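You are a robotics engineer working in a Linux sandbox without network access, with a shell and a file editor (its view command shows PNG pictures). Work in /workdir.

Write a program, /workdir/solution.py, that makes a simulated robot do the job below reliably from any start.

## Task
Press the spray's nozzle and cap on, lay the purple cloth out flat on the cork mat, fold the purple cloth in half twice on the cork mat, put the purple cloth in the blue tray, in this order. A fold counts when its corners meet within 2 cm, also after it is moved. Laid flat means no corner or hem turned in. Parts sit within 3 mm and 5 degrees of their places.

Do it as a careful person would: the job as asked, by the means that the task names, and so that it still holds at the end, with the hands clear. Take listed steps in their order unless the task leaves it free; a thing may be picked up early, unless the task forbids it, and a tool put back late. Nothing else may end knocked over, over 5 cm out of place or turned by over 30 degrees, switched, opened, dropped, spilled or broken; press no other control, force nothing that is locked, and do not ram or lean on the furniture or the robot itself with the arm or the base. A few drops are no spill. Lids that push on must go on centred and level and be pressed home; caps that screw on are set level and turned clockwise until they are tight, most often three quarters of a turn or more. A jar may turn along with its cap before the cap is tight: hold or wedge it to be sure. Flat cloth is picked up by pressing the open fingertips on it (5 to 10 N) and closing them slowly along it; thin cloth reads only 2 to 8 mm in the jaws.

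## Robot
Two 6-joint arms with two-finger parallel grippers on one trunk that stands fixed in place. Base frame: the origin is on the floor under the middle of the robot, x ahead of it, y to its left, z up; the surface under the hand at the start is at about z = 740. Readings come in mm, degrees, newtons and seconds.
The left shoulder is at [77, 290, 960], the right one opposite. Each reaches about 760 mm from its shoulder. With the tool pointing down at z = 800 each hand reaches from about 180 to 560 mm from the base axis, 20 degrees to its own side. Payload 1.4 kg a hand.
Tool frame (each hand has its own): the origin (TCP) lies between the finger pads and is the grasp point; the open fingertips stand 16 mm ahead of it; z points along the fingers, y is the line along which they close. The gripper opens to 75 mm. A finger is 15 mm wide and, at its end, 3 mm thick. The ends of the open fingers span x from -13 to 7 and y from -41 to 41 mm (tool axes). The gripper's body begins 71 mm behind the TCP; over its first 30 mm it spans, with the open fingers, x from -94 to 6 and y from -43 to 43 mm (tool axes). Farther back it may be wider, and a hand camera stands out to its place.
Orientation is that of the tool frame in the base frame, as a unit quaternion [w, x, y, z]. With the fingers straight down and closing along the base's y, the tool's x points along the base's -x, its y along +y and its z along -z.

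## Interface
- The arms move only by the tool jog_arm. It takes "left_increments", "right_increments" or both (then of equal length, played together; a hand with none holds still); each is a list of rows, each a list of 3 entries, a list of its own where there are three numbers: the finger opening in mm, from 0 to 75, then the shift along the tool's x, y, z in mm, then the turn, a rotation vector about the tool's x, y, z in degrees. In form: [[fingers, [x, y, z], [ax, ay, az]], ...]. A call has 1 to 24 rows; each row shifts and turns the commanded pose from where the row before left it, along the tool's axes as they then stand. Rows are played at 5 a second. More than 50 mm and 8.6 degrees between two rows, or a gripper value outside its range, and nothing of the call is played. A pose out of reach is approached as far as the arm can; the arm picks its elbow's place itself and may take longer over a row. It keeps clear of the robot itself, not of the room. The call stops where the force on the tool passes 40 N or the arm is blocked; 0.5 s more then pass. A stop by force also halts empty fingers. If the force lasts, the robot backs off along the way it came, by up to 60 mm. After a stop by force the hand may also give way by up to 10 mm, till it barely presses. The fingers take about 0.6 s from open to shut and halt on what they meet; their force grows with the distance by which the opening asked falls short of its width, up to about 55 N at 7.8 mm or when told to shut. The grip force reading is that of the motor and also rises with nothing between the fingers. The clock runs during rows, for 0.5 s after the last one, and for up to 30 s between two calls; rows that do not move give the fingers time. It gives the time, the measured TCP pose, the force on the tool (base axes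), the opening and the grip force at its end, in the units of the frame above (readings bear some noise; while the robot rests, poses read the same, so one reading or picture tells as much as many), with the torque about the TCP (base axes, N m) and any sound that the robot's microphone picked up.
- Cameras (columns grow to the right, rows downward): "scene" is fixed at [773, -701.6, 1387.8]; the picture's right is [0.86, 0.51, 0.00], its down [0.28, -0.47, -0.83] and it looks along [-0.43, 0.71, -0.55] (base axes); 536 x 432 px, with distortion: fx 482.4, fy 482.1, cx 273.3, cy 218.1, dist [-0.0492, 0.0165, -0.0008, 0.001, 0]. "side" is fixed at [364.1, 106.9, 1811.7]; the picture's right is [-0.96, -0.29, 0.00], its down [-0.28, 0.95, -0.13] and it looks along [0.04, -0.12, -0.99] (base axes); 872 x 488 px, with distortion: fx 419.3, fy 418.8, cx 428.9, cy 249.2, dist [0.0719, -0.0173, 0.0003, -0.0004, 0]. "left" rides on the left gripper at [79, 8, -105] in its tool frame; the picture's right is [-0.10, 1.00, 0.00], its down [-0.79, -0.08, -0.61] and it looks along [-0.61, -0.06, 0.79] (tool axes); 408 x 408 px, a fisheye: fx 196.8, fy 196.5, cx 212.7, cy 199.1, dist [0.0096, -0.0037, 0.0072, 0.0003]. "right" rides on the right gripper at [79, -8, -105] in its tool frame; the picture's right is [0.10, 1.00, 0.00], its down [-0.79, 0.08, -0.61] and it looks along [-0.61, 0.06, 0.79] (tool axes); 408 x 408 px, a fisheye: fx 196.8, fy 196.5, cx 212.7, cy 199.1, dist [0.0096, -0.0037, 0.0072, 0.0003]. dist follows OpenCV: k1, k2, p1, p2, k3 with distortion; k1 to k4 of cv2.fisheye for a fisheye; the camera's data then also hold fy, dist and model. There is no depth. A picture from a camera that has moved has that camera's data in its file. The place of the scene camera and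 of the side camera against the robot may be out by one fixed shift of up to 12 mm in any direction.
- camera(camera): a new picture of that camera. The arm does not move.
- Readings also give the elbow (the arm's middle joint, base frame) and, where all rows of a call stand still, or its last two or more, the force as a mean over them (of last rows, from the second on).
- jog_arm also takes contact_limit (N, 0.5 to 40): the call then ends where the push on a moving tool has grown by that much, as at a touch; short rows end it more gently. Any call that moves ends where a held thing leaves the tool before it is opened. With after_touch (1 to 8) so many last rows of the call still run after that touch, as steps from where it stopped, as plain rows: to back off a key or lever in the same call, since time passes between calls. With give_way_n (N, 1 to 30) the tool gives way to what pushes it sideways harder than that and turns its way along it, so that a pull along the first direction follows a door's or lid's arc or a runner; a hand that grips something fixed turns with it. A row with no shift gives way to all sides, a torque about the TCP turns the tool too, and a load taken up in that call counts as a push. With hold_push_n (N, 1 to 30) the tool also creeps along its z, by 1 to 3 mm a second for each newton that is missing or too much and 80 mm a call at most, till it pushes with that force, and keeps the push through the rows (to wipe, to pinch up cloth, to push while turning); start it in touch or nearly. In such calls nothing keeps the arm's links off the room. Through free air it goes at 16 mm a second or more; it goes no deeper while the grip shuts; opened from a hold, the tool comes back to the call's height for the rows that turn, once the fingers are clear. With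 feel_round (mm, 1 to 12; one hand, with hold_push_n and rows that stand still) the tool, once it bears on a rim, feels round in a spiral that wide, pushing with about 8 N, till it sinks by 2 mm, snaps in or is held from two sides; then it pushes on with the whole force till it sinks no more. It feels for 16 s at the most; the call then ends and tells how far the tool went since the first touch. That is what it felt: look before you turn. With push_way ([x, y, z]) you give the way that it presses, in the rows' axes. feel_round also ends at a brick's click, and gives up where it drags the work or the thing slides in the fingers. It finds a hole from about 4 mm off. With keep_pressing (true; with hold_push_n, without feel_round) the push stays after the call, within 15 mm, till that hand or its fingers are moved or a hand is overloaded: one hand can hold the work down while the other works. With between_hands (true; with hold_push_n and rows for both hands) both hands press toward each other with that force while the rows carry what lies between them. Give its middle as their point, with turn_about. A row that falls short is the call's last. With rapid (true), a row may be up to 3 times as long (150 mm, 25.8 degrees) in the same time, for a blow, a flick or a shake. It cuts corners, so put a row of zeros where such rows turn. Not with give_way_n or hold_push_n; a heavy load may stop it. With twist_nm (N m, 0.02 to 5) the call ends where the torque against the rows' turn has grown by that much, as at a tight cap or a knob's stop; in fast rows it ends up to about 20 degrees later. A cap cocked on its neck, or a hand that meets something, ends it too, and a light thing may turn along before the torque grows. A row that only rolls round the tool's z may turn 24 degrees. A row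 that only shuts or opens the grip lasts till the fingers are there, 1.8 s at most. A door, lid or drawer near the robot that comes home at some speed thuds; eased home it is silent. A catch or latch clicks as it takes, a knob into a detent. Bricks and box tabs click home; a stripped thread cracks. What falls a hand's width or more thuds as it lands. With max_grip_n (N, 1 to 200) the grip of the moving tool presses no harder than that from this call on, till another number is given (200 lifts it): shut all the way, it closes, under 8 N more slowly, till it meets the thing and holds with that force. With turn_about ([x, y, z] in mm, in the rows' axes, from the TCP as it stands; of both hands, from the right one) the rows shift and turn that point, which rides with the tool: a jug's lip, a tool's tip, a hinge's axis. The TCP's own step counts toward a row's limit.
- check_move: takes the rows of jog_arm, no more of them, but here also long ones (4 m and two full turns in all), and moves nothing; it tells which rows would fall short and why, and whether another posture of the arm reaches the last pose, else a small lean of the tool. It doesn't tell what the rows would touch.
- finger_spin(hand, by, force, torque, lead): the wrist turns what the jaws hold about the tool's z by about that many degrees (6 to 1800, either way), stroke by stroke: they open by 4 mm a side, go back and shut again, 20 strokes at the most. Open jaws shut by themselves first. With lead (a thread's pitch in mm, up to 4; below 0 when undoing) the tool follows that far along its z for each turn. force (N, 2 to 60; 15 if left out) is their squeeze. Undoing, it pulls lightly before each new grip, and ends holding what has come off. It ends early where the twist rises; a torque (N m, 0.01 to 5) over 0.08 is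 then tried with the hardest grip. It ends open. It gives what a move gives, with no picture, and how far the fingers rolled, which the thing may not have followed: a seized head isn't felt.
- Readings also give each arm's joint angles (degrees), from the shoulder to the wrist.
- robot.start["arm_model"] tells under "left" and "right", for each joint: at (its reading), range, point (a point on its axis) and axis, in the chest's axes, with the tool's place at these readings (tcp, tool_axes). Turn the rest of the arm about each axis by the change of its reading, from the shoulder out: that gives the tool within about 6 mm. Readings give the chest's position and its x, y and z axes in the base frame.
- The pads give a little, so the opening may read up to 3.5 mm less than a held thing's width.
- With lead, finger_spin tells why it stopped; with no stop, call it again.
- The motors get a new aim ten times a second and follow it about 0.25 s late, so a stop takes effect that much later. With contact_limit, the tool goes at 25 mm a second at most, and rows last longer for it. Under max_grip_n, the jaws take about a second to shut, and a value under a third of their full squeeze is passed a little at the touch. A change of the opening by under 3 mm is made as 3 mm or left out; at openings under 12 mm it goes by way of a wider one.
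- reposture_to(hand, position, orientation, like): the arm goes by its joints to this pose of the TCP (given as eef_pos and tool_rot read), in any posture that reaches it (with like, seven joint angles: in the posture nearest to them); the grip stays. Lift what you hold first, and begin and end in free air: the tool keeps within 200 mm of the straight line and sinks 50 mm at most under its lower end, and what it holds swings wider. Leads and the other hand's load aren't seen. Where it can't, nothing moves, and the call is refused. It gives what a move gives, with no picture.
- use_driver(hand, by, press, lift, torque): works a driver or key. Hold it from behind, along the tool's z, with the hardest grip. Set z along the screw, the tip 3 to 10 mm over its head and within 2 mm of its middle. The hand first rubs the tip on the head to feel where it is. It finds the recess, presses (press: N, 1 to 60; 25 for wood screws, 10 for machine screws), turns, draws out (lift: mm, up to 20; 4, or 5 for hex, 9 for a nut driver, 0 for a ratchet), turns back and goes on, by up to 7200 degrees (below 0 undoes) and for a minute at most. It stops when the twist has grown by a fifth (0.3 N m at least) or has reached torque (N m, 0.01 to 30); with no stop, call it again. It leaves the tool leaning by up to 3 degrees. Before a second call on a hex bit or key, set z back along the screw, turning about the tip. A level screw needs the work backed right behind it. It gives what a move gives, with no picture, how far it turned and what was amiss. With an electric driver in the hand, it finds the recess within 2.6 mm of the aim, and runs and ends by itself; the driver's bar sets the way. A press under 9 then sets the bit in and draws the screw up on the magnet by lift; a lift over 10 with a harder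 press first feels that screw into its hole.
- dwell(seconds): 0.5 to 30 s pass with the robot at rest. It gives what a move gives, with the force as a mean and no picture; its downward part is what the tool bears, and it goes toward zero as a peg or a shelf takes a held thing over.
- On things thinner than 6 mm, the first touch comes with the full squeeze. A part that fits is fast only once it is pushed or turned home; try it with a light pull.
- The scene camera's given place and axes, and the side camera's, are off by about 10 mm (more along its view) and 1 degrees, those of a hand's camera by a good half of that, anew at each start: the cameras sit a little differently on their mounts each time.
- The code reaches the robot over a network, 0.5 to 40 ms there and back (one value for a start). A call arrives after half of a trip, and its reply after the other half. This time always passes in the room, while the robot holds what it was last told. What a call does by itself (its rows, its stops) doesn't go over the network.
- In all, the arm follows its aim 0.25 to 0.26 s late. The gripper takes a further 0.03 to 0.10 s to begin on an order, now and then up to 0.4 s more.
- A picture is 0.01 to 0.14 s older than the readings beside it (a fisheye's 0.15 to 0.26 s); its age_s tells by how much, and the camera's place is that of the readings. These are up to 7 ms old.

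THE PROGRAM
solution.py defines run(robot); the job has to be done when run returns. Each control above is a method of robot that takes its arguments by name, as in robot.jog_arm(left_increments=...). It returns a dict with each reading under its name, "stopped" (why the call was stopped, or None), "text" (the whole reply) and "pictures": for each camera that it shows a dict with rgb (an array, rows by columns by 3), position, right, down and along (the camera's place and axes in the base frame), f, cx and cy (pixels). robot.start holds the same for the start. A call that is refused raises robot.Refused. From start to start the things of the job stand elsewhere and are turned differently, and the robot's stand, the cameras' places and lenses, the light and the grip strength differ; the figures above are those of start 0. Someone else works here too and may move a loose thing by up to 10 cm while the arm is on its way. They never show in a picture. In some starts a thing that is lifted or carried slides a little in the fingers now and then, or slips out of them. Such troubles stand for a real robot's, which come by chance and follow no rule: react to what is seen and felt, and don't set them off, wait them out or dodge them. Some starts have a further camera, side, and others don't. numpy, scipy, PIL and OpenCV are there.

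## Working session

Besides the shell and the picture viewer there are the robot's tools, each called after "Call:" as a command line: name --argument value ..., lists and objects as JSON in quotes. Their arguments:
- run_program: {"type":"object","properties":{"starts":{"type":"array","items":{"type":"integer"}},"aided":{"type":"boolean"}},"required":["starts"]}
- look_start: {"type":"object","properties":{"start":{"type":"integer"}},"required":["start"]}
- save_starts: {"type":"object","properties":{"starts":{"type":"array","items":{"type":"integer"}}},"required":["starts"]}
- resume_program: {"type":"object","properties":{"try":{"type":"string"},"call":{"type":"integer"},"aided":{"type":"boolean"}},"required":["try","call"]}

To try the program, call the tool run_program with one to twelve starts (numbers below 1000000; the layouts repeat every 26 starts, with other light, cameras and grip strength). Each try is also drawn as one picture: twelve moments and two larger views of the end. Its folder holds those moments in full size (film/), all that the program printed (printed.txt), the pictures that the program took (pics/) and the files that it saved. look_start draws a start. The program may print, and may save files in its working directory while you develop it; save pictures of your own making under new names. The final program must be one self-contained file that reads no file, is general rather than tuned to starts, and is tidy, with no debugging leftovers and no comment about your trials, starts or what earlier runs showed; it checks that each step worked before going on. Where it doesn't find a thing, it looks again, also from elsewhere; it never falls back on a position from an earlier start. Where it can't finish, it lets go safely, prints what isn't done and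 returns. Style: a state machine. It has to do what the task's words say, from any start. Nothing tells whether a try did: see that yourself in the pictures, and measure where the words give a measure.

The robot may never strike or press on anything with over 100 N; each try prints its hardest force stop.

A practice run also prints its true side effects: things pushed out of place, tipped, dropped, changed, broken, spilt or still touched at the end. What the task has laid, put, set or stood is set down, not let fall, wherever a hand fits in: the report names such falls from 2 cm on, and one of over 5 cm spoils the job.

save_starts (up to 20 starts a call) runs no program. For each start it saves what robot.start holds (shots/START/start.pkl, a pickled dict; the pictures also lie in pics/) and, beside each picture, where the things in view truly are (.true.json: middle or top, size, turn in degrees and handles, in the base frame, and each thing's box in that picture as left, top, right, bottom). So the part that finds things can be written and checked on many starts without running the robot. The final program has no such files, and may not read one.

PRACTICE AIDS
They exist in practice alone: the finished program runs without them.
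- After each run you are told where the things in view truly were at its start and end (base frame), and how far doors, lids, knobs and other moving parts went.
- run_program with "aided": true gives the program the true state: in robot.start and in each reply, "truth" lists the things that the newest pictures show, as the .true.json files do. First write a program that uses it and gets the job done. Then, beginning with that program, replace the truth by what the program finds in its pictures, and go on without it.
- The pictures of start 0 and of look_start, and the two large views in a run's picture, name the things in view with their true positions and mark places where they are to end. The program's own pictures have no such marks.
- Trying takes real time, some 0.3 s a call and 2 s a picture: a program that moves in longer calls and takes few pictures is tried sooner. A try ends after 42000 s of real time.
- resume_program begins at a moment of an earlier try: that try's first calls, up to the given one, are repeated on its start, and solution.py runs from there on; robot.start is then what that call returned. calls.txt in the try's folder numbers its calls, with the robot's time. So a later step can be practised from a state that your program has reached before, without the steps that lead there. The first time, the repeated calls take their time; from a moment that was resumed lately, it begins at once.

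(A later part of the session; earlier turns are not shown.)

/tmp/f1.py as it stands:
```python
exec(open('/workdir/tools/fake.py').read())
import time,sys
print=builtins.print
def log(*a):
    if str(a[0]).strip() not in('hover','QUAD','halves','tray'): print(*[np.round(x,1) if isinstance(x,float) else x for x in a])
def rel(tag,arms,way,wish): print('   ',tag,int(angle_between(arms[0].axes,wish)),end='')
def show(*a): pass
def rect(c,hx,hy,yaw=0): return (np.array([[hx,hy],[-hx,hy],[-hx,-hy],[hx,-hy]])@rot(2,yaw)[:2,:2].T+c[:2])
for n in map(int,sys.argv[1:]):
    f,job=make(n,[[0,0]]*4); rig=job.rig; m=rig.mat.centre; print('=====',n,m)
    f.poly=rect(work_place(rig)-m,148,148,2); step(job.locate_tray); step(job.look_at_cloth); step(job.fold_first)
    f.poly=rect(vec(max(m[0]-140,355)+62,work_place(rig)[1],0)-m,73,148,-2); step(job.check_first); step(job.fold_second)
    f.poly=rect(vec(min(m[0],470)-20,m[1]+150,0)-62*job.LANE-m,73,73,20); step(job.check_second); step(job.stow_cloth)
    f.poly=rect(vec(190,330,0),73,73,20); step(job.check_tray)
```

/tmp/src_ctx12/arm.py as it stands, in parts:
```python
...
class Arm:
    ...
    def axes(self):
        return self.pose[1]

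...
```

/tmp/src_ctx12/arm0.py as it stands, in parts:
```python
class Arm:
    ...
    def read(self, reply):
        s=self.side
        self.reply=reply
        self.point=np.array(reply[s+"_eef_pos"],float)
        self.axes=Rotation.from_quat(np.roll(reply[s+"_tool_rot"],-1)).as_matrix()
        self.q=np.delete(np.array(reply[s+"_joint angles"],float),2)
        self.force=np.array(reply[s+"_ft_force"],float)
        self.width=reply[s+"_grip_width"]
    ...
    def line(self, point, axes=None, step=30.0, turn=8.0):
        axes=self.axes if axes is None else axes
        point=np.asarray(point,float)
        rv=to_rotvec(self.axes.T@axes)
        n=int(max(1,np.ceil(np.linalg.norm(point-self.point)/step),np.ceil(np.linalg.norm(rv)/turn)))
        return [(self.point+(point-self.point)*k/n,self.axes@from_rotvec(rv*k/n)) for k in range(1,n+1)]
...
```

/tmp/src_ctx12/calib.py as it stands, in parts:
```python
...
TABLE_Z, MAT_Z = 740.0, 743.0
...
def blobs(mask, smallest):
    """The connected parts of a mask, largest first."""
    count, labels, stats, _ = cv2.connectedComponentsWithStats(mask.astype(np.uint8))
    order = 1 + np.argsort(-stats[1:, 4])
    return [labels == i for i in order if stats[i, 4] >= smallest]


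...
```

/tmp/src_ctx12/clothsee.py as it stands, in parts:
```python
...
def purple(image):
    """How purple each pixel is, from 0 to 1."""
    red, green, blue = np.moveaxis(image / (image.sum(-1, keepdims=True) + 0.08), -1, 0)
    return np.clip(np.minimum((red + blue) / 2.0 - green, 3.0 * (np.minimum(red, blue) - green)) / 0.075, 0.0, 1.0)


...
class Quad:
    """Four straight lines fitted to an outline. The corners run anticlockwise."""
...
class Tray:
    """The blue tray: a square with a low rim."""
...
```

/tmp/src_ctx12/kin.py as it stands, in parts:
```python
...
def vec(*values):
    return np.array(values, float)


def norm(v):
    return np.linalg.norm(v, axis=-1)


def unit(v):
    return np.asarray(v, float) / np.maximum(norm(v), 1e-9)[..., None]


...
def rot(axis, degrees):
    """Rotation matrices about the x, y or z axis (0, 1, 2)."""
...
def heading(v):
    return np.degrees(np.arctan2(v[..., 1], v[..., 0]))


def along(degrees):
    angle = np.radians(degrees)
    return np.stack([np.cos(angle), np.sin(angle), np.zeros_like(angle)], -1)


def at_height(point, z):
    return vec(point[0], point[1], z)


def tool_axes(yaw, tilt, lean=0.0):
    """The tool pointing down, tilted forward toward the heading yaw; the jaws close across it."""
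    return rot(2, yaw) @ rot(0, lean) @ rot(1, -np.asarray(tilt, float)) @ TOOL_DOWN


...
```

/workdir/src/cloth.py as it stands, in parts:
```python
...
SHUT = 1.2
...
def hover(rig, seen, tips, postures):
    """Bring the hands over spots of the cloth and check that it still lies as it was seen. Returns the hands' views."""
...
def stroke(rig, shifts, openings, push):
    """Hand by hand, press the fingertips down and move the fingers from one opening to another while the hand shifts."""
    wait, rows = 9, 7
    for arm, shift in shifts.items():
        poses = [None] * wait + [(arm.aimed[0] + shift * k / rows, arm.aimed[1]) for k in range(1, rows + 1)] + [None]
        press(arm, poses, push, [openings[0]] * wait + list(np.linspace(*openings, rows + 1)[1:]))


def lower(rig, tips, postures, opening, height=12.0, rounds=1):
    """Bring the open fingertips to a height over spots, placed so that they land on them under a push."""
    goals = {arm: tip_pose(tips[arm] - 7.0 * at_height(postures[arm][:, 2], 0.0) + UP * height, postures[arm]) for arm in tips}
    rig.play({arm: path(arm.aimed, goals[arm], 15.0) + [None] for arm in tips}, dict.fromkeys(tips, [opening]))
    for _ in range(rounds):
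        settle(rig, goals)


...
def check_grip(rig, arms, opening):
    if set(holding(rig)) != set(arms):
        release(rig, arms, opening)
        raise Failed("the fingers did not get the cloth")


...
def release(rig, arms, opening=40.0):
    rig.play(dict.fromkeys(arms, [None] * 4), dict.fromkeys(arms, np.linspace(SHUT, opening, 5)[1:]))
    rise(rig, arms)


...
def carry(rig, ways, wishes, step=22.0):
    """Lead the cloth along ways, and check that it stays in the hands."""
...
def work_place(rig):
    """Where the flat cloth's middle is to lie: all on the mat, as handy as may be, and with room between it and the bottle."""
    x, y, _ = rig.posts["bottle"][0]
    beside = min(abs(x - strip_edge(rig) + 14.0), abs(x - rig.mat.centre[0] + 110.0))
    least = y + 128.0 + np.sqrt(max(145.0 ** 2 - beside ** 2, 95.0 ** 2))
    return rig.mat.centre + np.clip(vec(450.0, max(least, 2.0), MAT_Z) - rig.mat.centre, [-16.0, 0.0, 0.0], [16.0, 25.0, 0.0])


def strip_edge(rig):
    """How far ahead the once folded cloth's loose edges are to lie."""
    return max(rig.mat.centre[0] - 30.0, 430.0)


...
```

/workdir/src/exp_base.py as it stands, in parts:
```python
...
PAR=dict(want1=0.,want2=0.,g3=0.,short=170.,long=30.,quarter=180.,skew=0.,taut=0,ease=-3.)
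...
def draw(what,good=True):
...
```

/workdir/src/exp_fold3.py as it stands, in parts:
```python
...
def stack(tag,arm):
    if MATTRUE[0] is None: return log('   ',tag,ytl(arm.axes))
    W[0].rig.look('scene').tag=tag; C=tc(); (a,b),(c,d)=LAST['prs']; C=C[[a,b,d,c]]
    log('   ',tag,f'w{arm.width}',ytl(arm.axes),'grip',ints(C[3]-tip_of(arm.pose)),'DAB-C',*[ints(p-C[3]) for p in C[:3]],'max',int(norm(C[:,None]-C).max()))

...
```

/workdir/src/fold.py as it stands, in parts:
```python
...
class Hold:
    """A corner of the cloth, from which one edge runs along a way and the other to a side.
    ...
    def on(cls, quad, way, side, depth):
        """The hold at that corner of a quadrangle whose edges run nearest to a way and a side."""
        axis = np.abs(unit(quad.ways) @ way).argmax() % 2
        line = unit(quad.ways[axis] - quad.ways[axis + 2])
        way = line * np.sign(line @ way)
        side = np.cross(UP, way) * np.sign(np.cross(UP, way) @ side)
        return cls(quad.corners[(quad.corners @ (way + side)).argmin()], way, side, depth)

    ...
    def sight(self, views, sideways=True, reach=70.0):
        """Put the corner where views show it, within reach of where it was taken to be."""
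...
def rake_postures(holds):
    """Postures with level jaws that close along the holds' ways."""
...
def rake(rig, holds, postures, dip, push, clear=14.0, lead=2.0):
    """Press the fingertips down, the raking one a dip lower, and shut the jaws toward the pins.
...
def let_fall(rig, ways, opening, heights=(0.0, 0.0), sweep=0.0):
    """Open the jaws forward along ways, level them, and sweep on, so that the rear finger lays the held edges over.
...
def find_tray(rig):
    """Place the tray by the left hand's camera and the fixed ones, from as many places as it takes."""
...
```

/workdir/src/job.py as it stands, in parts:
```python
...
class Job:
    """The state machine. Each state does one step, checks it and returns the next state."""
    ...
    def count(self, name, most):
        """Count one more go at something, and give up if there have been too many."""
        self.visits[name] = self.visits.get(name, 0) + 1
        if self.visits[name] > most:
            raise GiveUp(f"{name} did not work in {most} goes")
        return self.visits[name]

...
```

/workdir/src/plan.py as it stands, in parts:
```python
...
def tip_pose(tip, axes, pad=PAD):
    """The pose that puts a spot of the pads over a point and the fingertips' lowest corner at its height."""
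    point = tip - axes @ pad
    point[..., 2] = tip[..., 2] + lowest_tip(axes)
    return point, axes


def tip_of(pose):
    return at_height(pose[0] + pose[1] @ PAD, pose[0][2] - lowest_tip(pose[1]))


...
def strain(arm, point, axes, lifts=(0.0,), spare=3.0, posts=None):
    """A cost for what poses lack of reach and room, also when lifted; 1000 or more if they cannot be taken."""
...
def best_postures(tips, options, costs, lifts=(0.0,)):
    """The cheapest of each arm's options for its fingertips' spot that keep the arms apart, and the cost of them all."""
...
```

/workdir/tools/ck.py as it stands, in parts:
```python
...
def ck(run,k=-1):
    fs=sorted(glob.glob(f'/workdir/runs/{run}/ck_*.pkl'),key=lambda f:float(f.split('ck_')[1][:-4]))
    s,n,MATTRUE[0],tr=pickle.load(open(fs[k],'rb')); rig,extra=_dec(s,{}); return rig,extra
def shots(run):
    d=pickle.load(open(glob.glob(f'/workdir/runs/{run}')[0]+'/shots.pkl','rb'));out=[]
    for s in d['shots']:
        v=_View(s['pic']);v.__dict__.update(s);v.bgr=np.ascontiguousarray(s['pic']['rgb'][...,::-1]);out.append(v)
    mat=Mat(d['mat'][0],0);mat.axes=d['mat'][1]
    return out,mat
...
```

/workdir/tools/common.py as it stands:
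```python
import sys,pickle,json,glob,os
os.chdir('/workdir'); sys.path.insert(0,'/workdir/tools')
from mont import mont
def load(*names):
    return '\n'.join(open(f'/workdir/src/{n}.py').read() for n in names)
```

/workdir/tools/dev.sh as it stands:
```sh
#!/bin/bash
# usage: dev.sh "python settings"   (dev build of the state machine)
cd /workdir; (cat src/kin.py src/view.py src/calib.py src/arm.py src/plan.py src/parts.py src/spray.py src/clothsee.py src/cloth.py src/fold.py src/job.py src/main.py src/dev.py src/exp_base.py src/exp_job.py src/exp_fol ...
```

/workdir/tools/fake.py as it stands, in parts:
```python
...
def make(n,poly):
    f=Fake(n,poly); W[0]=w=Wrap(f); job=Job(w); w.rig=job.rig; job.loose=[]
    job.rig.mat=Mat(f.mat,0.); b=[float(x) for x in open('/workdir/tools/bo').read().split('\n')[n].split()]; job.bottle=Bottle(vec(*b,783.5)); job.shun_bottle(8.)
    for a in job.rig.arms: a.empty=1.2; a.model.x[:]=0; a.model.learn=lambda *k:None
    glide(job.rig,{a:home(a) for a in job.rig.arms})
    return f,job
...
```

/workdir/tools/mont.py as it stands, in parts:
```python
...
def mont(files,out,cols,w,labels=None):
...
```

```bash
cd /workdir; for s in 0 1 3 6 9 13 18 23 16; do echo == $s; awk '/STATE take_end/,/MISS2|FAILED/' runs/100_start$s/dev.txt | grep -E "DRAW|rake|lifted|under|down|laid|MISS2|lean|FAILED" | sed 's/  */ /g; s/^\[[0-9]*\] //' | cut -c1-150; done
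```

```text
== 0
DRAW fold2 {'lean2': 15.0}
rake [('r', 20.0, (7, 33), '[-2,2,1]', 5.9, 8)]
under 0.0 0.66
lifted r w2.3 (6, 34, -1) 0:[-2,-5,11] 3:[-1,-8,14]
lean 10.0
down r w2.1 (4, 19, 10) 0:[16,0,26] 1:[3,8,1] 2:[1,-3,1] 3:[14,-4,27]
laid r w18.1 (7, 19, 0) 0:[5,1,8] 1:[3,8,1] 2:[1,-3,1] 3:[-7,-1,1]
MISS2 fold2 max 14 first ['[-3,12,7]', '[-11,0,0]'] second ['[-7,-3,-7]', '[1,9,0]']
== 1
DRAW fold2 {'lean2': 40.0}
rake [('r', 20.0, (-1, 38), '[-3,4,0]', 1.9, 6)]
under 1.0 0.0
lifted r w1.9 (-1, 39, -1) 1:[-1,-3,7] 2:[-36,-11,-33]
rake [('r', 22.0, (-1, 35), '[-1,1,0]', 2.4, 5)]
under 0.0 1.0
lifted r w2.4 (0, 36, -2) 1:[7,-8,6] 2:[3,-16,-8]
lean 0.0
down r w2.4 (-1, 21, 0) 0:[6,0,6] 1:[18,2,18] 2:[22,14,4] 3:[2,4,1]
laid r w18.4 (-1, 21, 0) 0:[6,0,5] 1:[-3,-1,1] 2:[0,-11,9] 3:[2,4,1]
MISS2 fold2 max 17 first ['[10,3,8]', '[-4,-4,-4]'] second ['[-15,2,-8]', '[-1,9,4]']
== 3
DRAW fold2 {'lean2': 40.0}
rake [('r', 20.0, (4, 35), '[-9,3,1]', 3.1, 8)]
under 0.0 0.47
lifted r w2.8 (4, 36, 0) 0:[-2,-9,13] 3:[-2,5,-1]
lean 40.0
down r w2.8 (-9, 17, 40) 0:[12,-5,22] 1:[7,-1,16] 2:[1,1,5] 3:[19,12,15]
laid r w18.2 (1, 22, 7) 0:[5,-7,7] 1:[2,-3,2] 2:[0,0,2] 3:[12,3,17]
MISS2 fold2 max 19 first ['[-10,6,10]', '[-3,-2,0]'] second ['[3,-12,-15]', '[-4,-4,-5]']
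== 6
DRAW fold2 {'lean2': 15.0}
rake [('r', 20.0, (-3, 25), '[-6,1,2]', 7.0, 10)]
under 0.87 0.0
lifted r w1.8 (-5, 26, 0) 0:[-33,-6,-36] 1:[-3,-5,-9]
rake [('r', 22.0, (-3, 22), '[-2,4,2]', 2.1, 10)]
under 0.88 0.0
lifted r w2.1 (-3, 24, -1) 0:[-39,-3,-39] 1:[-2,-2,7]
rake [('r', 24.0, (-3, 22), '[-4,2,1]', 3.6, 10)]
under 0.78 0.0
lifted r w1.8 (-5, 24, -1) 0:[-37,-5,-39] 1:[-2,-13,6]
rake [('r', 26.0, (-3, 22), '[-3,1,1]', 3.9, 9)]
under 0.0 0.67
lifted r w2.6 (-4, 23, -1) 0:[-2,-6,9] 1:[-2,-13,17]
lean 15.0
down r w2.6 (-6, 8, 15) 0:[23,0,23] 1:[22,-9,28] 2:[14,-23,8] 3:[-4,18,5]
laid r w18.2 (-3, 7, 1) 0:[-2,8,7] 1:[-9,0,17] 2:[15,-22,9] 3:[-3,17,3]
MISS2 fold2 max 43 first ['[-8,8,-10]', '[-40,-16,-6]'] second ['[-9,-1,-4]', '[23,23,-8]']
== 9
DRAW fold2 {'lean2': 40.0}
rake [('r', 20.0, (-2, 42), '[-3,4,1]', 2.3, 6)]
under 0.0 0.62
lifted r w2.3 (-1, 45, -1) 2:[-2,-2,7] 3:[-2,-4,10]
lean 40.0
down r w2.3 (-22, 22, 40) 0:[1,2,6] 1:[-1,8,6] 2:[16,4,19] 3:[15,2,20]
laid r w17.6 (-6, 30, 8) 0:[0,2,4] 1:[-1,7,4] 2:[12,-12,7] 3:[8,-9,1]
MISS2 fold2 max 22 first ['[3,4,6]', '[-5,-1,0]'] second ['[-19,-12,-3]', '[-11,-7,3]']
== 13
DRAW fold2 {'lean2': 15.0}
rake [('r', 20.0, (0, 25), '[-5,5,3]', 1.7, 4)]
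under 0.88 0.01
lifted r w1.7 (-2, 26, 0) 0:[-1,-1,9] 1:[-34,3,-44]
rake [('r', 22.0, (0, 25), '[-2,0,1]', 2.3, 10)]
under 0.0 0.79
lifted r w2.3 (0, 26, -1) 0:[-2,-4,26] 1:[-2,4,-3]
lean 15.0
down r w2.3 (-3, 11, 15) 0:[14,-3,40] 1:[21,13,15] 2:[8,12,1] 3:[15,-9,1]
laid r w17.7 (0, 11, 0) 0:[-23,-2,14] 1:[0,5,17] 2:[8,12,1] 3:[15,-8,7]
MISS2 fold2 max 38 first ['[-6,23,3]', '[-20,-6,-6]'] second ['[-8,8,-16]', '[6,38,-7]']
== 18
DRAW fold2 {'lean2': 15.0}
rake [('r', 20.0, (-2, 38), '[-5,2,1]', 2.4, 7)]
under 0.0 0.85
lifted r w2.4 (-3, 39, 0) 2:[-1,-12,14] 3:[-3,0,-2]
lean 15.0
down r w2.3 (-8, 23, 15) 0:[28,-15,1] 1:[42,-9,13] 2:[15,-6,23] 3:[19,9,12]
laid r w17.8 (-2, 24, 1) 0:[28,-15,1] 1:[42,-10,12] 2:[-27,13,4] 3:[-9,20,17]
MISS2 fold2 max 72 first ['[-7,18,13]', '[5,-14,-11]'] second ['[37,36,-16]', '[25,68,8]']
== 23
DRAW fold2 {'lean2': 15.0}
rake [('r', 20.0, (3, 40), '[-7,5,3]', 3.7, 5)]
under 0.61 0.25
lifted r w2.0 (3, 42, -1) 0:[-2,-3,15] 1:[-48,7,-37]
rake [('r', 22.0, (3, 38), '[-5,4,2]', 2.0, 8)]
under 0.62 0.23
lifted r w2.0 (3, 39, -1) 0:[-1,-9,16] 1:[-51,7,-40]
rake [('r', 24.0, (3, 38), '[-6,4,2]', 2.2, 6)]
under 0.7 0.16
lifted r w2.2 (3, 39, -1) 0:[-9,-8,8] 1:[-58,6,-41]
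rake [('r', 26.0, (3, 38), '[-5,3,2]', 2.9, 8)]
under 0.67 0.18
lifted r w2.9 (3, 39, 0) 0:[-2,9,8] 1:[-62,6,-37]
FAILED the fingers did not get both layers
DRAW fold2 {'lean2': 15.0}
rake [('r', 20.0, (-2, 45), '[-11,3,2]', 15.2, 6)]
under 1.0 0.0
lifted r w2.0 (2, 46, -5) 2:[-44,-13,-28] 3:[-2,-7,8]
rake [('r', 22.0, (-2, 45), '[-5,3,2]', 2.9, 4)]
under 0.0 0.95
lifted r w2.6 (-3, 46, -1) 2:[-1,-3,6] 3:[-2,-13,11]
lean 15.0
down r w2.6 (-11, 30, 15) 0:[11,-8,3] 1:[4,1,1] 2:[20,5,21] 3:[20,-6,23]
laid r w17.6 (-1, 32, 0) 0:[11,-8,2] 1:[4,1,4] 2:[3,3,10] 3:[-9,0,6]
== 16
DRAW fold2 {'lean2': 15.0}
rake [('r', 20.0, (-4, 40), '[-7,4,-1]', 2.8, 6)]
under 0.0 0.5
lifted r w1.8 (-6, 42, 0) 0:[-9,-18,-7] 1:[-3,-1,9]
lean 5.0
down r w1.8 (-7, 27, 5) 1:[19,5,23] 2:[5,2,1] 3:[13,-3,4]
laid r w17.7 (-4, 27, 0) 1:[13,5,17] 2:[5,2,1] 3:[13,-2,7]
```

```bash
cd /workdir; for s in 0 1 3 9; do echo == $s; awk '/MISS2 fold2/,/MISS2 tray|FAILED/' runs/100_start$s/dev.txt | grep -E "DRAW stow|rake|tow |free|MISS2|FAILED|PRINT|QUAD" | head -12| sed 's/  */ /g; s/^\[[0-9]*\] //' | cut -c1-170; done; cat tools/seq.py
```

```text
== 0
MISS2 fold2 max 14 first ['[-3,12,7]', '[-11,0,0]'] second ['[-7,-3,-7]', '[1,9,0]']
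DRAW stow {'fall3': (30.0, (0.0, 5.0))}
rake w6.3 (10, 26, 1) grip [31,-116,-1] DAB-C [9,5,7] [11,-9,0] [11,0,0] max 15
tow w3.4 (4, 24, -1) grip [19,-117,-28] DAB-C [18,20,5] [18,2,0] [12,0,0] max 27
tow w3.4 (3, 26, -2) grip [17,-113,-49] DAB-C [18,18,6] [18,1,0] [12,0,0] max 26
tow w3.4 (1, 26, -1) grip [19,-110,-41] DAB-C [20,19,5] [21,3,0] [15,1,0] max 28
tow w3.6 (-4, 32, 7) grip [7,-128,-6] DAB-C [22,18,5] [21,2,0] [15,1,0] max 28
free w30.2 (-5, 33, 9) grip [3,-148,-45] DAB-C [23,17,6] [21,1,0] [16,0,0] max 29
QUAD tray area 0.24 sides [139. 146. 145.7 152.2] gaps [ 1.9 5.6 2.6 10.6] wob 7.1
MISS2 tray max 29 first ['[2,16,6]', '[-16,0,0]'] second ['[-23,-17,-6]', '[-5,-1,0]']
== 1
MISS2 fold2 max 17 first ['[10,3,8]', '[-4,-4,-4]'] second ['[-15,2,-8]', '[-1,9,4]']
PRINT the second fold's corners do not meet: laying it out again
QUAD look area 0.31 sides [132. 202.6 149.6 194.6] gaps [ 4.2 5.1 9. 11. ] wob 8.0
rake [('l', 22.0, (10, 0), '[3,3,1]', 0.0, 0), ('r', 22.0, (0, 45), '[5,-1,2]', 3.2, 1)]
rake [('l', 26.0, (10, 12), '[2,-2,0]', 2.2, 1)]
== 3
MISS2 fold2 max 19 first ['[-10,6,10]', '[-3,-2,0]'] second ['[3,-12,-15]', '[-4,-4,-5]']
DRAW stow {'fall3': (20.0, (0.0, 5.0))}
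rake w3.1 (9, 26, 1) grip [39,-120,1] DAB-C [0,18,15] [10,10,6] [3,2,1] max 23
tow w3.1 (0, 26, -2) grip [13,-123,-34] DAB-C [6,19,16] [14,9,7] [4,1,0] max 25
tow w3.1 (0, 25, -1) grip [21,-123,-47] DAB-C [6,18,16] [13,9,5] [3,1,1] max 24
tow w3.1 (1, 37, -1) grip [39,-115,-37] DAB-C [2,19,16] [10,6,6] [3,1,2] max 24
tow w3.1 (-29, 40, 17) grip [9,-130,-8] DAB-C [7,20,15] [11,4,5] [3,0,1] max 25
free w20.2 (-30, 39, 18) grip [6,-141,-49] DAB-C [7,18,16] [11,3,6] [3,0,1] max 25
QUAD tray area 0.25 sides [149.5 139.5 148. 156.6] gaps [ 6.8 12.8 4. 13.2] wob 8.8
MISS2 tray max 25 first ['[-4,15,10]', '[-3,0,-1]'] second ['[-7,-18,-16]', '[-8,-3,-5]']
== 9
MISS2 fold2 max 22 first ['[3,4,6]', '[-5,-1,0]'] second ['[-19,-12,-3]', '[-11,-7,3]']
DRAW stow {'fall3': (20.0, (0.0, 5.0))}
rake w2.7 (0, 26, 1) grip [41,-126,3] DAB-C [22,17,2] [16,8,-3] [4,1,1] max 27
tow w2.3 (-20, 28, -2) grip [-35,-129,-25] DAB-C [34,5,0] [17,-2,-3] [5,-2,1] max 34
tow w2.3 (-10, 43, -1) grip [-5,-131,-35] DAB-C [35,15,-3] [17,2,-4] [4,-1,1] max 38
tow w2.3 (0, 47, -1) grip [46,-112,-21] DAB-C [26,19,-11] [12,2,-7] [5,1,0] max 34
tow w2.3 (-10, 51, 7) grip [32,-138,-1] DAB-C [28,24,-4] [15,7,-4] [5,3,-1] max 37
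free w19.5 (-10, 50, 9) grip [36,-146,-35] DAB-C [28,23,-3] [14,7,-3] [5,3,0] max 36
QUAD tray area 0.24 sides [142.5 141.1 146.3 148.2] gaps [ 4.5 13.2 3.4 3.6] wob 9.3
MISS2 tray max 36 first ['[14,16,0]', '[-5,-3,0]'] second ['[-28,-23,3]', '[-9,-4,3]']
# usage: seq.py RUN cols width [tags regex] : tagged scene pictures (cropped about the cloth) and top views, in call order
exec(open('/workdir/tools/ck.py').read())
import re
S,mat=shots(sys.argv[1]); out=[]
for v in S:
    if v.tag and re.search(sys.argv[4] if len(sys.argv)>4 else '.',v.tag):
        if v.fisheye: out.append((v.n,cv2.resize(v.bgr[70:330,80:340],None,fx=2,fy=2,interpolation=cv2.INTER_CUBIC),v.tag)); continue
        m=purple(v.image)>.5; b=blobs(m,100)
        if not b: continue
        ys,xs=np.nonzero(b[0]); u,w=int(xs.mean()),int(ys.mean()); h=85
        im=cv2.copyMakeBorder(v.bgr,h,h,h,h,0)[w:w+2*h,u:u+2*h]; out.append((v.n,cv2.resize(im,None,fx=3,fy=3,interpolation=cv2.INTER_CUBIC),v.tag))
for f in glob.glob(glob.glob('runs/'+sys.argv[1])[0]+'/top_*.png'): out.append((int(f[-8:-4]),cv2.imread(f)[:,20:460],''))
out.sort(key=lambda o:o[0]); out=eval('out'+os.environ.get('SEL',''))
mont([o[1] for o in out],'view/a.png',int(sys.argv[2]),int(sys.argv[3]),[f'{o[0]} {o[2]}' for o in out])
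```

```bash
cd /workdir; grep -E "QUAD fold2" runs/100_start*/dev.txt | cut -c1-150; grep -n "STATE" runs/100_start0/dev.txt | sed -n 8,16p; cat > /tmp/s.py <<'EOF'
exec(open('/workdir/tools/ck.py').read())
import re
ims=[];lab=[]
for r in sys.argv[2:]:
    S,mat=shots(r); k=0
    for v in S:
        if v.tag and re.search(sys.argv[1],v.tag) and not v.fisheye and k<6:
            m=purple(v.image)>.5; b=blobs(m,100)
            if not b: continue
            ys,xs=np.nonzero(b[0]); u,w=int(xs.mean()),int(ys.mean()); h=60
            ims.append(cv2.resize(cv2.copyMakeBorder(v.bgr,h,h,h,h,0)[w:w+2*h,u:u+2*h],None,fx=4,fy=4,interpolation=cv2.INTER_CUBIC)); lab.append(f'{r[-7:]} {v.n} {v.tag}'); k+=1
mont(ims,'view/a.png',6,320,lab)
EOF
tools/py /tmp/s.py 'rake|tow|free' 100_start0 100_start3 100_start9
```

```text
runs/100_start0/dev.txt:[229]    QUAD fold2 area 0.25 sides [144.7 152.  156.1 140. ] gaps [ 5.4  2.8 14.5  4.7] wob 9.5
runs/100_start1/dev.txt:[464]    QUAD fold2 area 0.21 sides [162.1 133.8 148.  113. ] gaps [0.2 8.1 3.5 5.1] wob 6.3
runs/100_start13/dev.txt:[306]    QUAD fold2 area 0.26 sides [150.2 158.9 150.9 149. ] gaps [15.8  2.6  9.2  6.2] wob 12.2
runs/100_start18/dev.txt:[412]    QUAD fold2 area 0.28 sides [151.  172.8 163.1 144.2] gaps [ 4.9 10.7  8.8  6. ] wob 10.3
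runs/100_start3/dev.txt:[287]    QUAD fold2 area 0.24 sides [153.7 146.5 152.2 136.1] gaps [2.4 6.6 6.8 3.9] wob 4.6
runs/100_start6/dev.txt:[400]    QUAD fold2 area 0.27 sides [157.8 159.8 169.3 132.6] gaps [ 0.4 12.9 10.8  5. ] wob 8.3
runs/100_start9/dev.txt:[333]    QUAD fold2 area 0.26 sides [166.6 148.5 154.2 146.9] gaps [ 8.2 12.2  6.5  6.9] wob 8.6
27:[109] STATE spread_cloth 163.1
44:[153] STATE look_at_cloth 228.0
48:[159] STATE fold_first 233.6
62:[185] STATE check_first 268.4
67:[191] STATE take_end 274.0
78:[207] STATE fold_second 294.4
88:[224] STATE check_second 310.4
93:[230] STATE stow_cloth 315.6
103:[255] STATE check_tray 344.8
```

View /workdir/view/a.png

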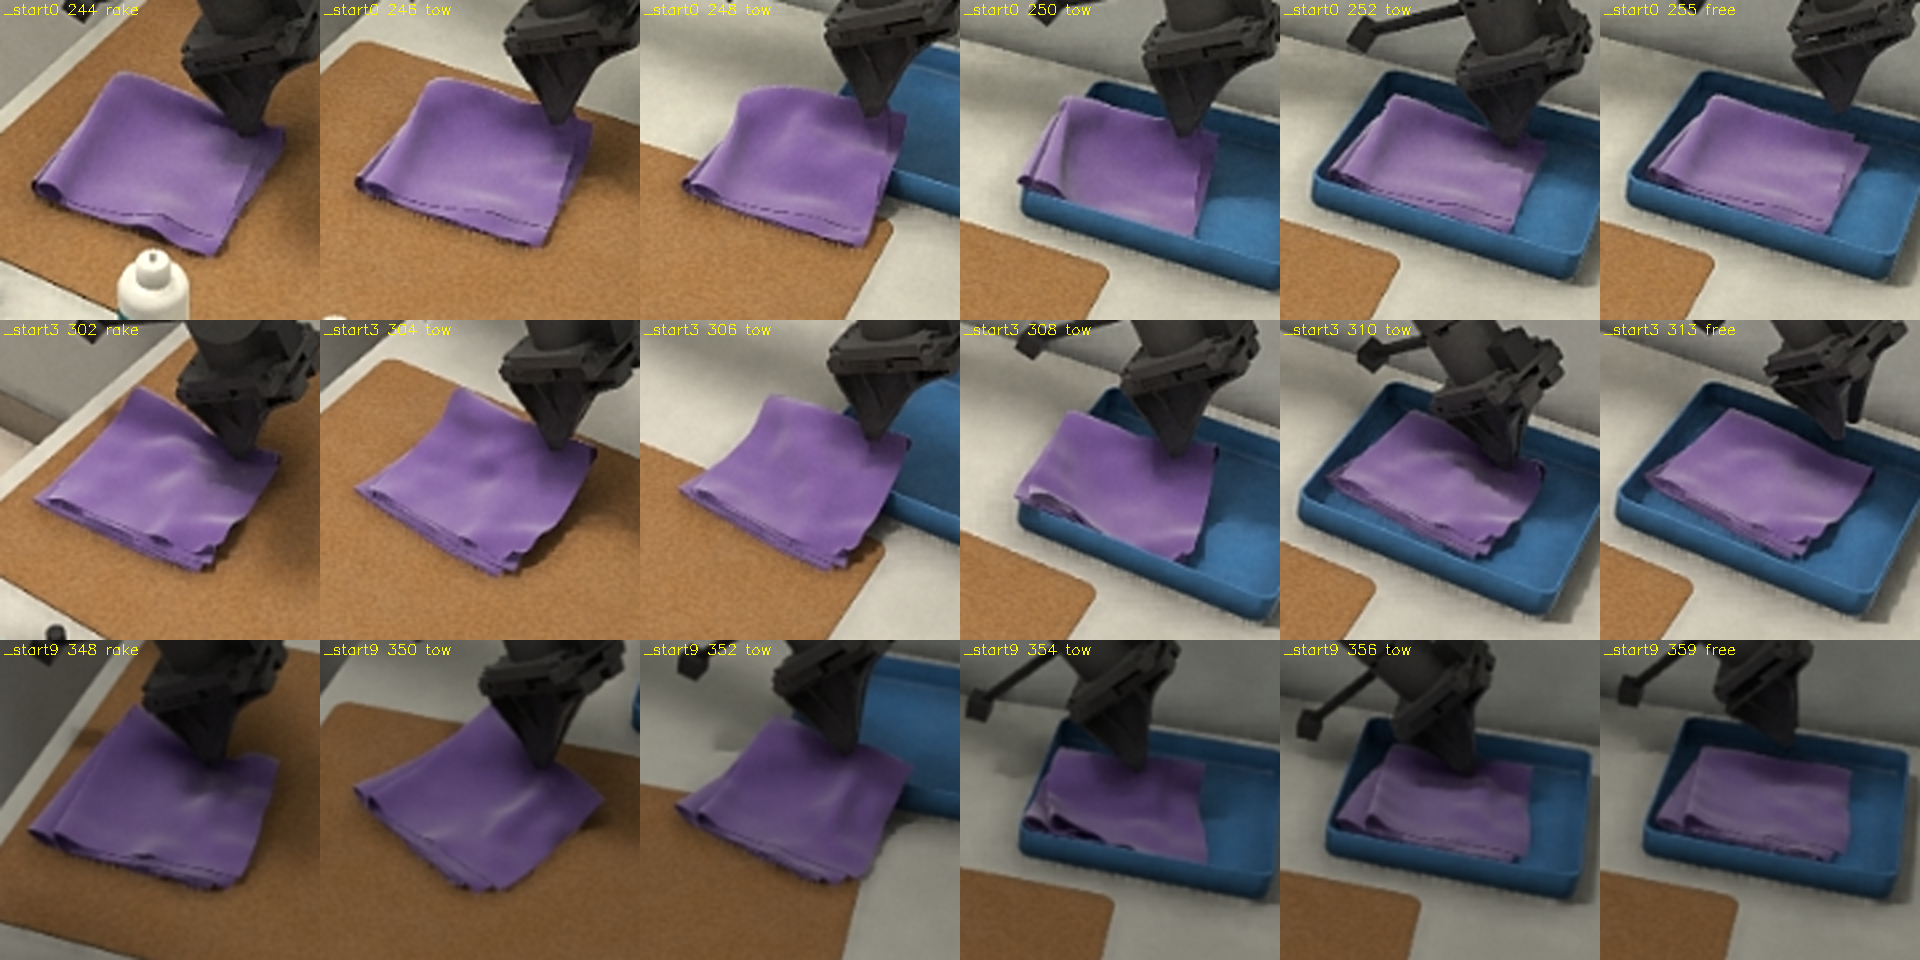

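```bash
cd /workdir
cat > /tmp/r.py <<'EOF'
exec(open('/workdir/tools/fake.py').read())
print=builtins.print
for n in (1,10,13,3,6,0,18,2,16,20):
    f,job=make(n,[[0,0]]*4); rig=job.rig; m=rig.mat.centre; rig.tray=Tray(m+[195,330,0],0.); arm=rig.left
    C=vec(strip_edge(rig),work_place(rig)[1]-146,743)
    out=[]
    for name,yaw,p in (('straddle',-45,C+vec(-21,21,0)),('far',-90,C+vec(-18,22,0)),('far38',-90,C+vec(-18,38,0)),('far-70',-70,C+vec(-18,30,0)),('right',0,C+vec(-22,18,0))):
        t=np.arange(0,60,2.5); c=strain(arm,*tip_pose(p,tool_axes(np.full_like(t,yaw),t)),(0.,60.)); ok=t[c<1000]
        out.append(f'{name}:{ok.min() if len(ok) else None}')
    res=[]
    for h in (12,25,35):
      for yaw in (0,25,45):
        best=None
        for dx in range(-20,70,4):
            t=np.arange(0,75,2.5); c=strain(arm,*tip_pose(rig.tray.centre+vec(dx,50,h),tool_axes(np.full_like(t,yaw),t)))
            if c.min()<1000: best=dx
        res.append(best)
    print(n,m[:2],C[:2],*out,'| end dx',res)
EOF
tools/py /tmp/r.py; grep CHECKPOINT runs/100_start*/dev.txt | cut -c6-90 | sed 's/dev.txt//'
```

```text
1 [538. -70.] [ 508. -191.] straddle:37.5 far:47.5 far38:45.0 far-70:37.5 right:None | end dx [8, -4, None, 16, 4, None, 28, 16, None]
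10 [538. -20.] [ 508. -144.] straddle:30.0 far:37.5 far38:35.0 far-70:30.0 right:37.5 | end dx [8, -4, None, 16, 4, None, 28, 16, -16]
13 [488. -70.] [ 458. -191.] straddle:30.0 far:35.0 far38:32.5 far-70:30.0 right:42.5 | end dx [68, 68, 36, 68, 68, 48, 68, 68, 52]
3 [488. -20.] [ 458. -144.] straddle:22.5 far:25.0 far38:22.5 far-70:22.5 right:27.5 | end dx [68, 68, 44, 68, 68, 56, 68, 68, 60]
6 [438. -70.] [ 430. -191.] straddle:25.0 far:30.0 far38:27.5 far-70:25.0 right:37.5 | end dx [68, 68, 68, 68, 68, 68, 68, 68, 68]
0 [438. -20.] [ 430. -141.] straddle:17.5 far:20.0 far38:15.0 far-70:17.5 right:22.5 | end dx [68, 68, 68, 68, 68, 68, 68, 68, 68]
18 [438.  30.] [ 430. -114.] straddle:12.5 far:12.5 far38:10.0 far-70:12.5 right:15.0 | end dx [68, 68, 68, 68, 68, 68, 68, 68, 68]
2 [388. -20.] [ 430. -144.] straddle:17.5 far:20.0 far38:17.5 far-70:17.5 right:22.5 | end dx [68, 68, 68, 68, 68, 68, 68, 68, 68]
16 [488. -20.] [ 458. -141.] straddle:22.5 far:25.0 far38:22.5 far-70:20.0 right:27.5 | end dx [68, 68, 44, 68, 68, 56, 68, 68, 60]
20 [438.  30.] [ 430. -116.] straddle:12.5 far:15.0 far38:10.0 far-70:12.5 right:15.0 | end dx [68, 68, 68, 68, 68, 68, 68, 68, 68]
100_start0/:[159] CHECKPOINT fold_first t 233.6 call 159
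100_start0/:[191] CHECKPOINT take_end t 274.0 call 191
100_start0/:[230] CHECKPOINT stow_cloth t 315.6 call 230
100_start1/:[363] CHECKPOINT fold_first t 552.7 call 363
100_start1/:[406] CHECKPOINT take_end t 606.3 call 406
100_start10/:[445] CHECKPOINT fold_first t 694.0 call 445
100_start13/:[216] CHECKPOINT fold_first t 331.2 call 216
100_start13/:[248] CHECKPOINT take_end t 370.9 call 248
100_start13/:[428] CHECKPOINT fold_first t 641.8 call 428
100_start13/:[486] CHECKPOINT fold_first t 722.3 call 486
100_start16/:[320] CHECKPOINT fold_first t 465.6 call 320
100_start16/:[464] CHECKPOINT fold_first t 676.5 call 464
100_start16/:[507] CHECKPOINT take_end t 729.5 call 507
100_start18/:[342] CHECKPOINT fold_first t 518.5 call 342
100_start18/:[374] CHECKPOINT take_end t 557.2 call 374
100_start2/:[229] CHECKPOINT fold_first t 360.1 call 229
100_start20/:[262] CHECKPOINT fold_first t 387.8 call 262
100_start20/:[394] CHECKPOINT fold_first t 590.1 call 394
100_start23/:[181] CHECKPOINT fold_first t 281.1 call 181
100_start23/:[235] CHECKPOINT take_end t 347.2 call 235
100_start23/:[461] CHECKPOINT fold_first t 669.0 call 461
100_start23/:[493] CHECKPOINT take_end t 708.4 call 493
100_start3/:[217] CHECKPOINT fold_first t 294.7 call 217
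100_start3/:[249] CHECKPOINT take_end t 334.8 call 249
100_start3/:[288] CHECKPOINT stow_cloth t 373.1 call 288
100_start3/:[497] CHECKPOINT fold_first t 709.0 call 497
100_start6/:[256] CHECKPOINT fold_first t 354.7 call 256
100_start6/:[302] CHECKPOINT take_end t 412.8 call 302
100_start6/:[498] CHECKPOINT fold_first t 669.7 call 498
100_start9/:[249] CHECKPOINT fold_first t 372.3 call 249
100_start9/:[295] CHECKPOINT take_end t 431.6 call 295
100_start9/:[334] CHECKPOINT stow_cloth t 471.5 call 334
```

```bash
cd /workdir; cat > src/exp_corner.py <<'EOF'
def pinch_corner(rig, seen, arm):
    """Take all layers of the twice folded cloth at its loose corner."""
    hold = Hold.on(Quad(seen), along(180.0), along(90.0), PAR['depth3'])
    if PAR['how3'] == 'far':
        hold.inset = PAR['inset3']
        spots, postures, cost = rake_postures({arm: hold})
        hold.sight(seen.views + [hover(rig, seen, spots, postures)[arm]], True, 28.0)
        rake(rig, {arm: hold}, postures, PAR['dip3'], PAR['push3'], 24.0, 3.0)
    else:
        inward = unit(hold.way + hold.side)
        tilts = np.arange(10.0, 55.0, 2.5)
        options = tool_axes(np.full_like(tilts, heading(-inward)), tilts)
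        tips = {arm: hold.corner + inward * hold.depth}
        postures, cost = best_postures(tips, {arm: options}, {arm: np.abs(tilts - PAR['tilt3'])}, (0.0, 60.0))
        hold.sight(seen.views + [hover(rig, seen, tips, postures)[arm]], True, 28.0)
        tips = {arm: hold.corner + inward * hold.depth}
        lower(rig, tips, postures, 75.0, 22.0, 2)
        stroke(rig, {arm: inward * PAR['chase3']}, (75.0, SHUT), PAR['push3'])
    check_grip(rig, [arm], 50.0)
    stack('rake', arm)
    return hold

def tow(rig, arm, centre, hold):
    start = at_height(tip_of(arm.aimed), MAT_Z)
    lead = start - centre
    last = rot(2, heading(rig.tray.axes[:, 1]) - heading(-hold.way)) @ lead
    end = at_height(rig.tray.centre, MAT_Z) + last
    end[0] -= np.clip(end[0] - 735.0, 0.0, 24.0)
    t = np.linspace(0.0, 1.0, 60)[:, None]
    rim = end - unit(last) * 200.0
    curve = (1 - t) ** 3 * start + 3 * t * (1 - t) ** 2 * (start + along(heading(lead) + 65.0) * 90.0) + 3 * t ** 2 * (1 - t) * (rim - unit(last) * 50.0) + t ** 3 * rim
    way = np.vstack([curve, rim + (end - rim) * t[1:]])
    steps = np.diff(way, axis=0)
    turns = [heading(lead)]
    for step in steps:
        turns.append(turns[-1] + np.degrees(np.cross(along(turns[-1]), step)[2] / (norm(lead) + 3650.0 / norm(lead))))
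    left = np.r_[np.cumsum(norm(steps)[::-1])[::-1], 0.0]
    marks = np.r_[np.linspace(left[0], 200.0, 9)[1:], 150.0, 100.0, 58.0, 22.0, 0.0]
    picks = np.abs(left[:, None] - marks).argmin(0)
    heights = np.interp(marks, [0.0, 22.0, 58.0, 110.0, 260.0, 380.0], [PAR['low3'], 32.0, 52.0, PAR['high3'], PAR['high3'], 26.0])
    points = [at_height(way[k], MAT_Z + h) for k, h in zip(picks, heights)]
    first = heading(-arm.axes[:, 0])
    wishes = [tool_axes(min(first + turns[k] - turns[0], 25.0), np.clip((norm((point - arm.kin.base)[:2]) - 470.0) / 4.2, 20.0, 52.0)) for point, k in zip(points, picks)]
    sign = -np.sign(arm.axes[:, 1] @ hold.way)
    for part in (slice(0, 2), slice(2, 5), slice(5, 8), slice(8, 10), slice(10, 13)):
        carry(rig, {arm: points[part]}, {arm: wishes[part]}, 14.0)
        stack('tow', arm)
    if PAR['how3'] == 'far':
        let_fall(rig, {arm: unit(at_height(arm.axes[:, 1], 0.0)) * sign}, *PAR['fall3'])
    else:
        release(rig, [arm], PAR['open3'])
    stack('free', arm)

def stow_cloth(self):
    rig = self.rig
    self.count("putting the cloth in the tray", 10)
    if rig.tray is None or PAR['refind']: rig.tray = find_tray(rig)
    draw('stow')
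    tow(rig, self.left, Quad(self.seen).centre, pinch_corner(rig, self.seen, self.left))
    return self.check_tray
Job.stow_cloth = stow_cloth
PAR.update(how3='straddle',depth3=30.,inset3=30.,dip3=2.5,push3=12.,tilt3=25.,chase3=0.,low3=14.,high3=72.,open3=40.,refind=0,fall3=(36.,(0.,5.)))
EOF
for v in "dict()" "dict(how3='far',depth3=44.,push3=20.)"; do EXTRA=src/exp_corner.py tools/dev.sh "NOSPRAY=1"; tools/py tools/force.py 0,3,1,10 stow_cloth quarter "$v" 2>&1 | cut -c1-150 | paste -s | sed 's/=====/\n/g; s/\s\+/ /g'; done
EXTRA=src/exp_corner.py tools/dev.sh "NOSPRAY=1;NOREC=1;TMAX=900;STOP=('finish','open_square','look_at_cloth');PAR.update(quarter=220)"
```

```text
 0 [438. -20. 743.] corner [0,1] rake (-45, 25, 0) tow (-4, 20, 0) tow (25, 20, 0) tow (25, 20, 0) tow (25, 20, 0) tow (25, 37, 0) free (25, 37, 0) >> stow_cloth -> check_tray cpu 0.4 3 [488. -20. 743.] corner [0,0] rake (-45, 25, 0) tow (-3, 22, 0) tow (25, 20, 0) tow (25, 20, 0) tow (28, 40, -4) tow (24, 48, 0) free (25, 48, 0) >> stow_cloth -> check_tray cpu 0.5 1 [538. -70. 743.] corner [0,2] rake (-44, 40, 0) tow (-19, 37, 0) tow (27, 36, -4) tow (27, 34, -4) tow (29, 47, -4) tow (65, 34, -29) free (65, 34, -29) >> stow_cloth -> check_tray cpu 0.4 10 [538. -20. 743.] corner [0,0] rake (-45, 32, 0) tow (-4, 31, 0) tow (27, 32, -4) tow (27, 31, -4) tow (29, 47, -4) tow (82, 40, -28) free (82, 40, -28) >> stow_cloth -> check_tray cpu 0.4
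 0 [438. -20. 743.] corner [0,1] rake [('l', 44.0, (-90, 20), '[4,-4,-4]', 2.5, 0)] rake (-89, 19, -3) tow (-47, 20, 0) tow (6, 20, 0) tow (24, 20, 0) tow (12, 20, 0) tow (6, 34, 0) free (6, 34, 0) >> stow_cloth -> check_tray cpu 0.5 3 [488. -20. 743.] corner [0,2] rake [('l', 44.0, (-90, 30), '[4,-5,-6]', 2.5, 0)] rake (-88, 29, -3) tow (-47, 20, 0) tow (5, 20, 0) tow (24, 20, 0) tow (12, 25, 0) tow (29, 41, -9) free (21, 41, 0) >> stow_cloth -> check_tray cpu 0.5 1 [538. -70. 743.] corner [0,3] rake [('l', 44.0, (-89, 50), '[5,-6,-10]', 2.5, 0)] rake (-85, 48, -3) tow (-46, 31, 0) tow (4, 20, 0) tow (25, 20, 0) tow (14, 33, 0) tow (29, 44, -20) free (9, 47, 0) >> stow_cloth -> check_tray cpu 0.5 10 [538. -20. 743.] corner [0,2] rake [('l', 44.0, (-90, 42), '[5,-6,-8]', 2.5, 0)] rake (-86, 41, -3) tow (-47, 25, 0) tow (5, 20, 0) tow (25, 20, 0) tow (14, 32, 0) tow (40, 40, -18) FAKE out of reach left [721.7 347.6 771.8] -2.6 free (24, 43, 0) >> stow_cloth -> check_tray cpu 0.5
```

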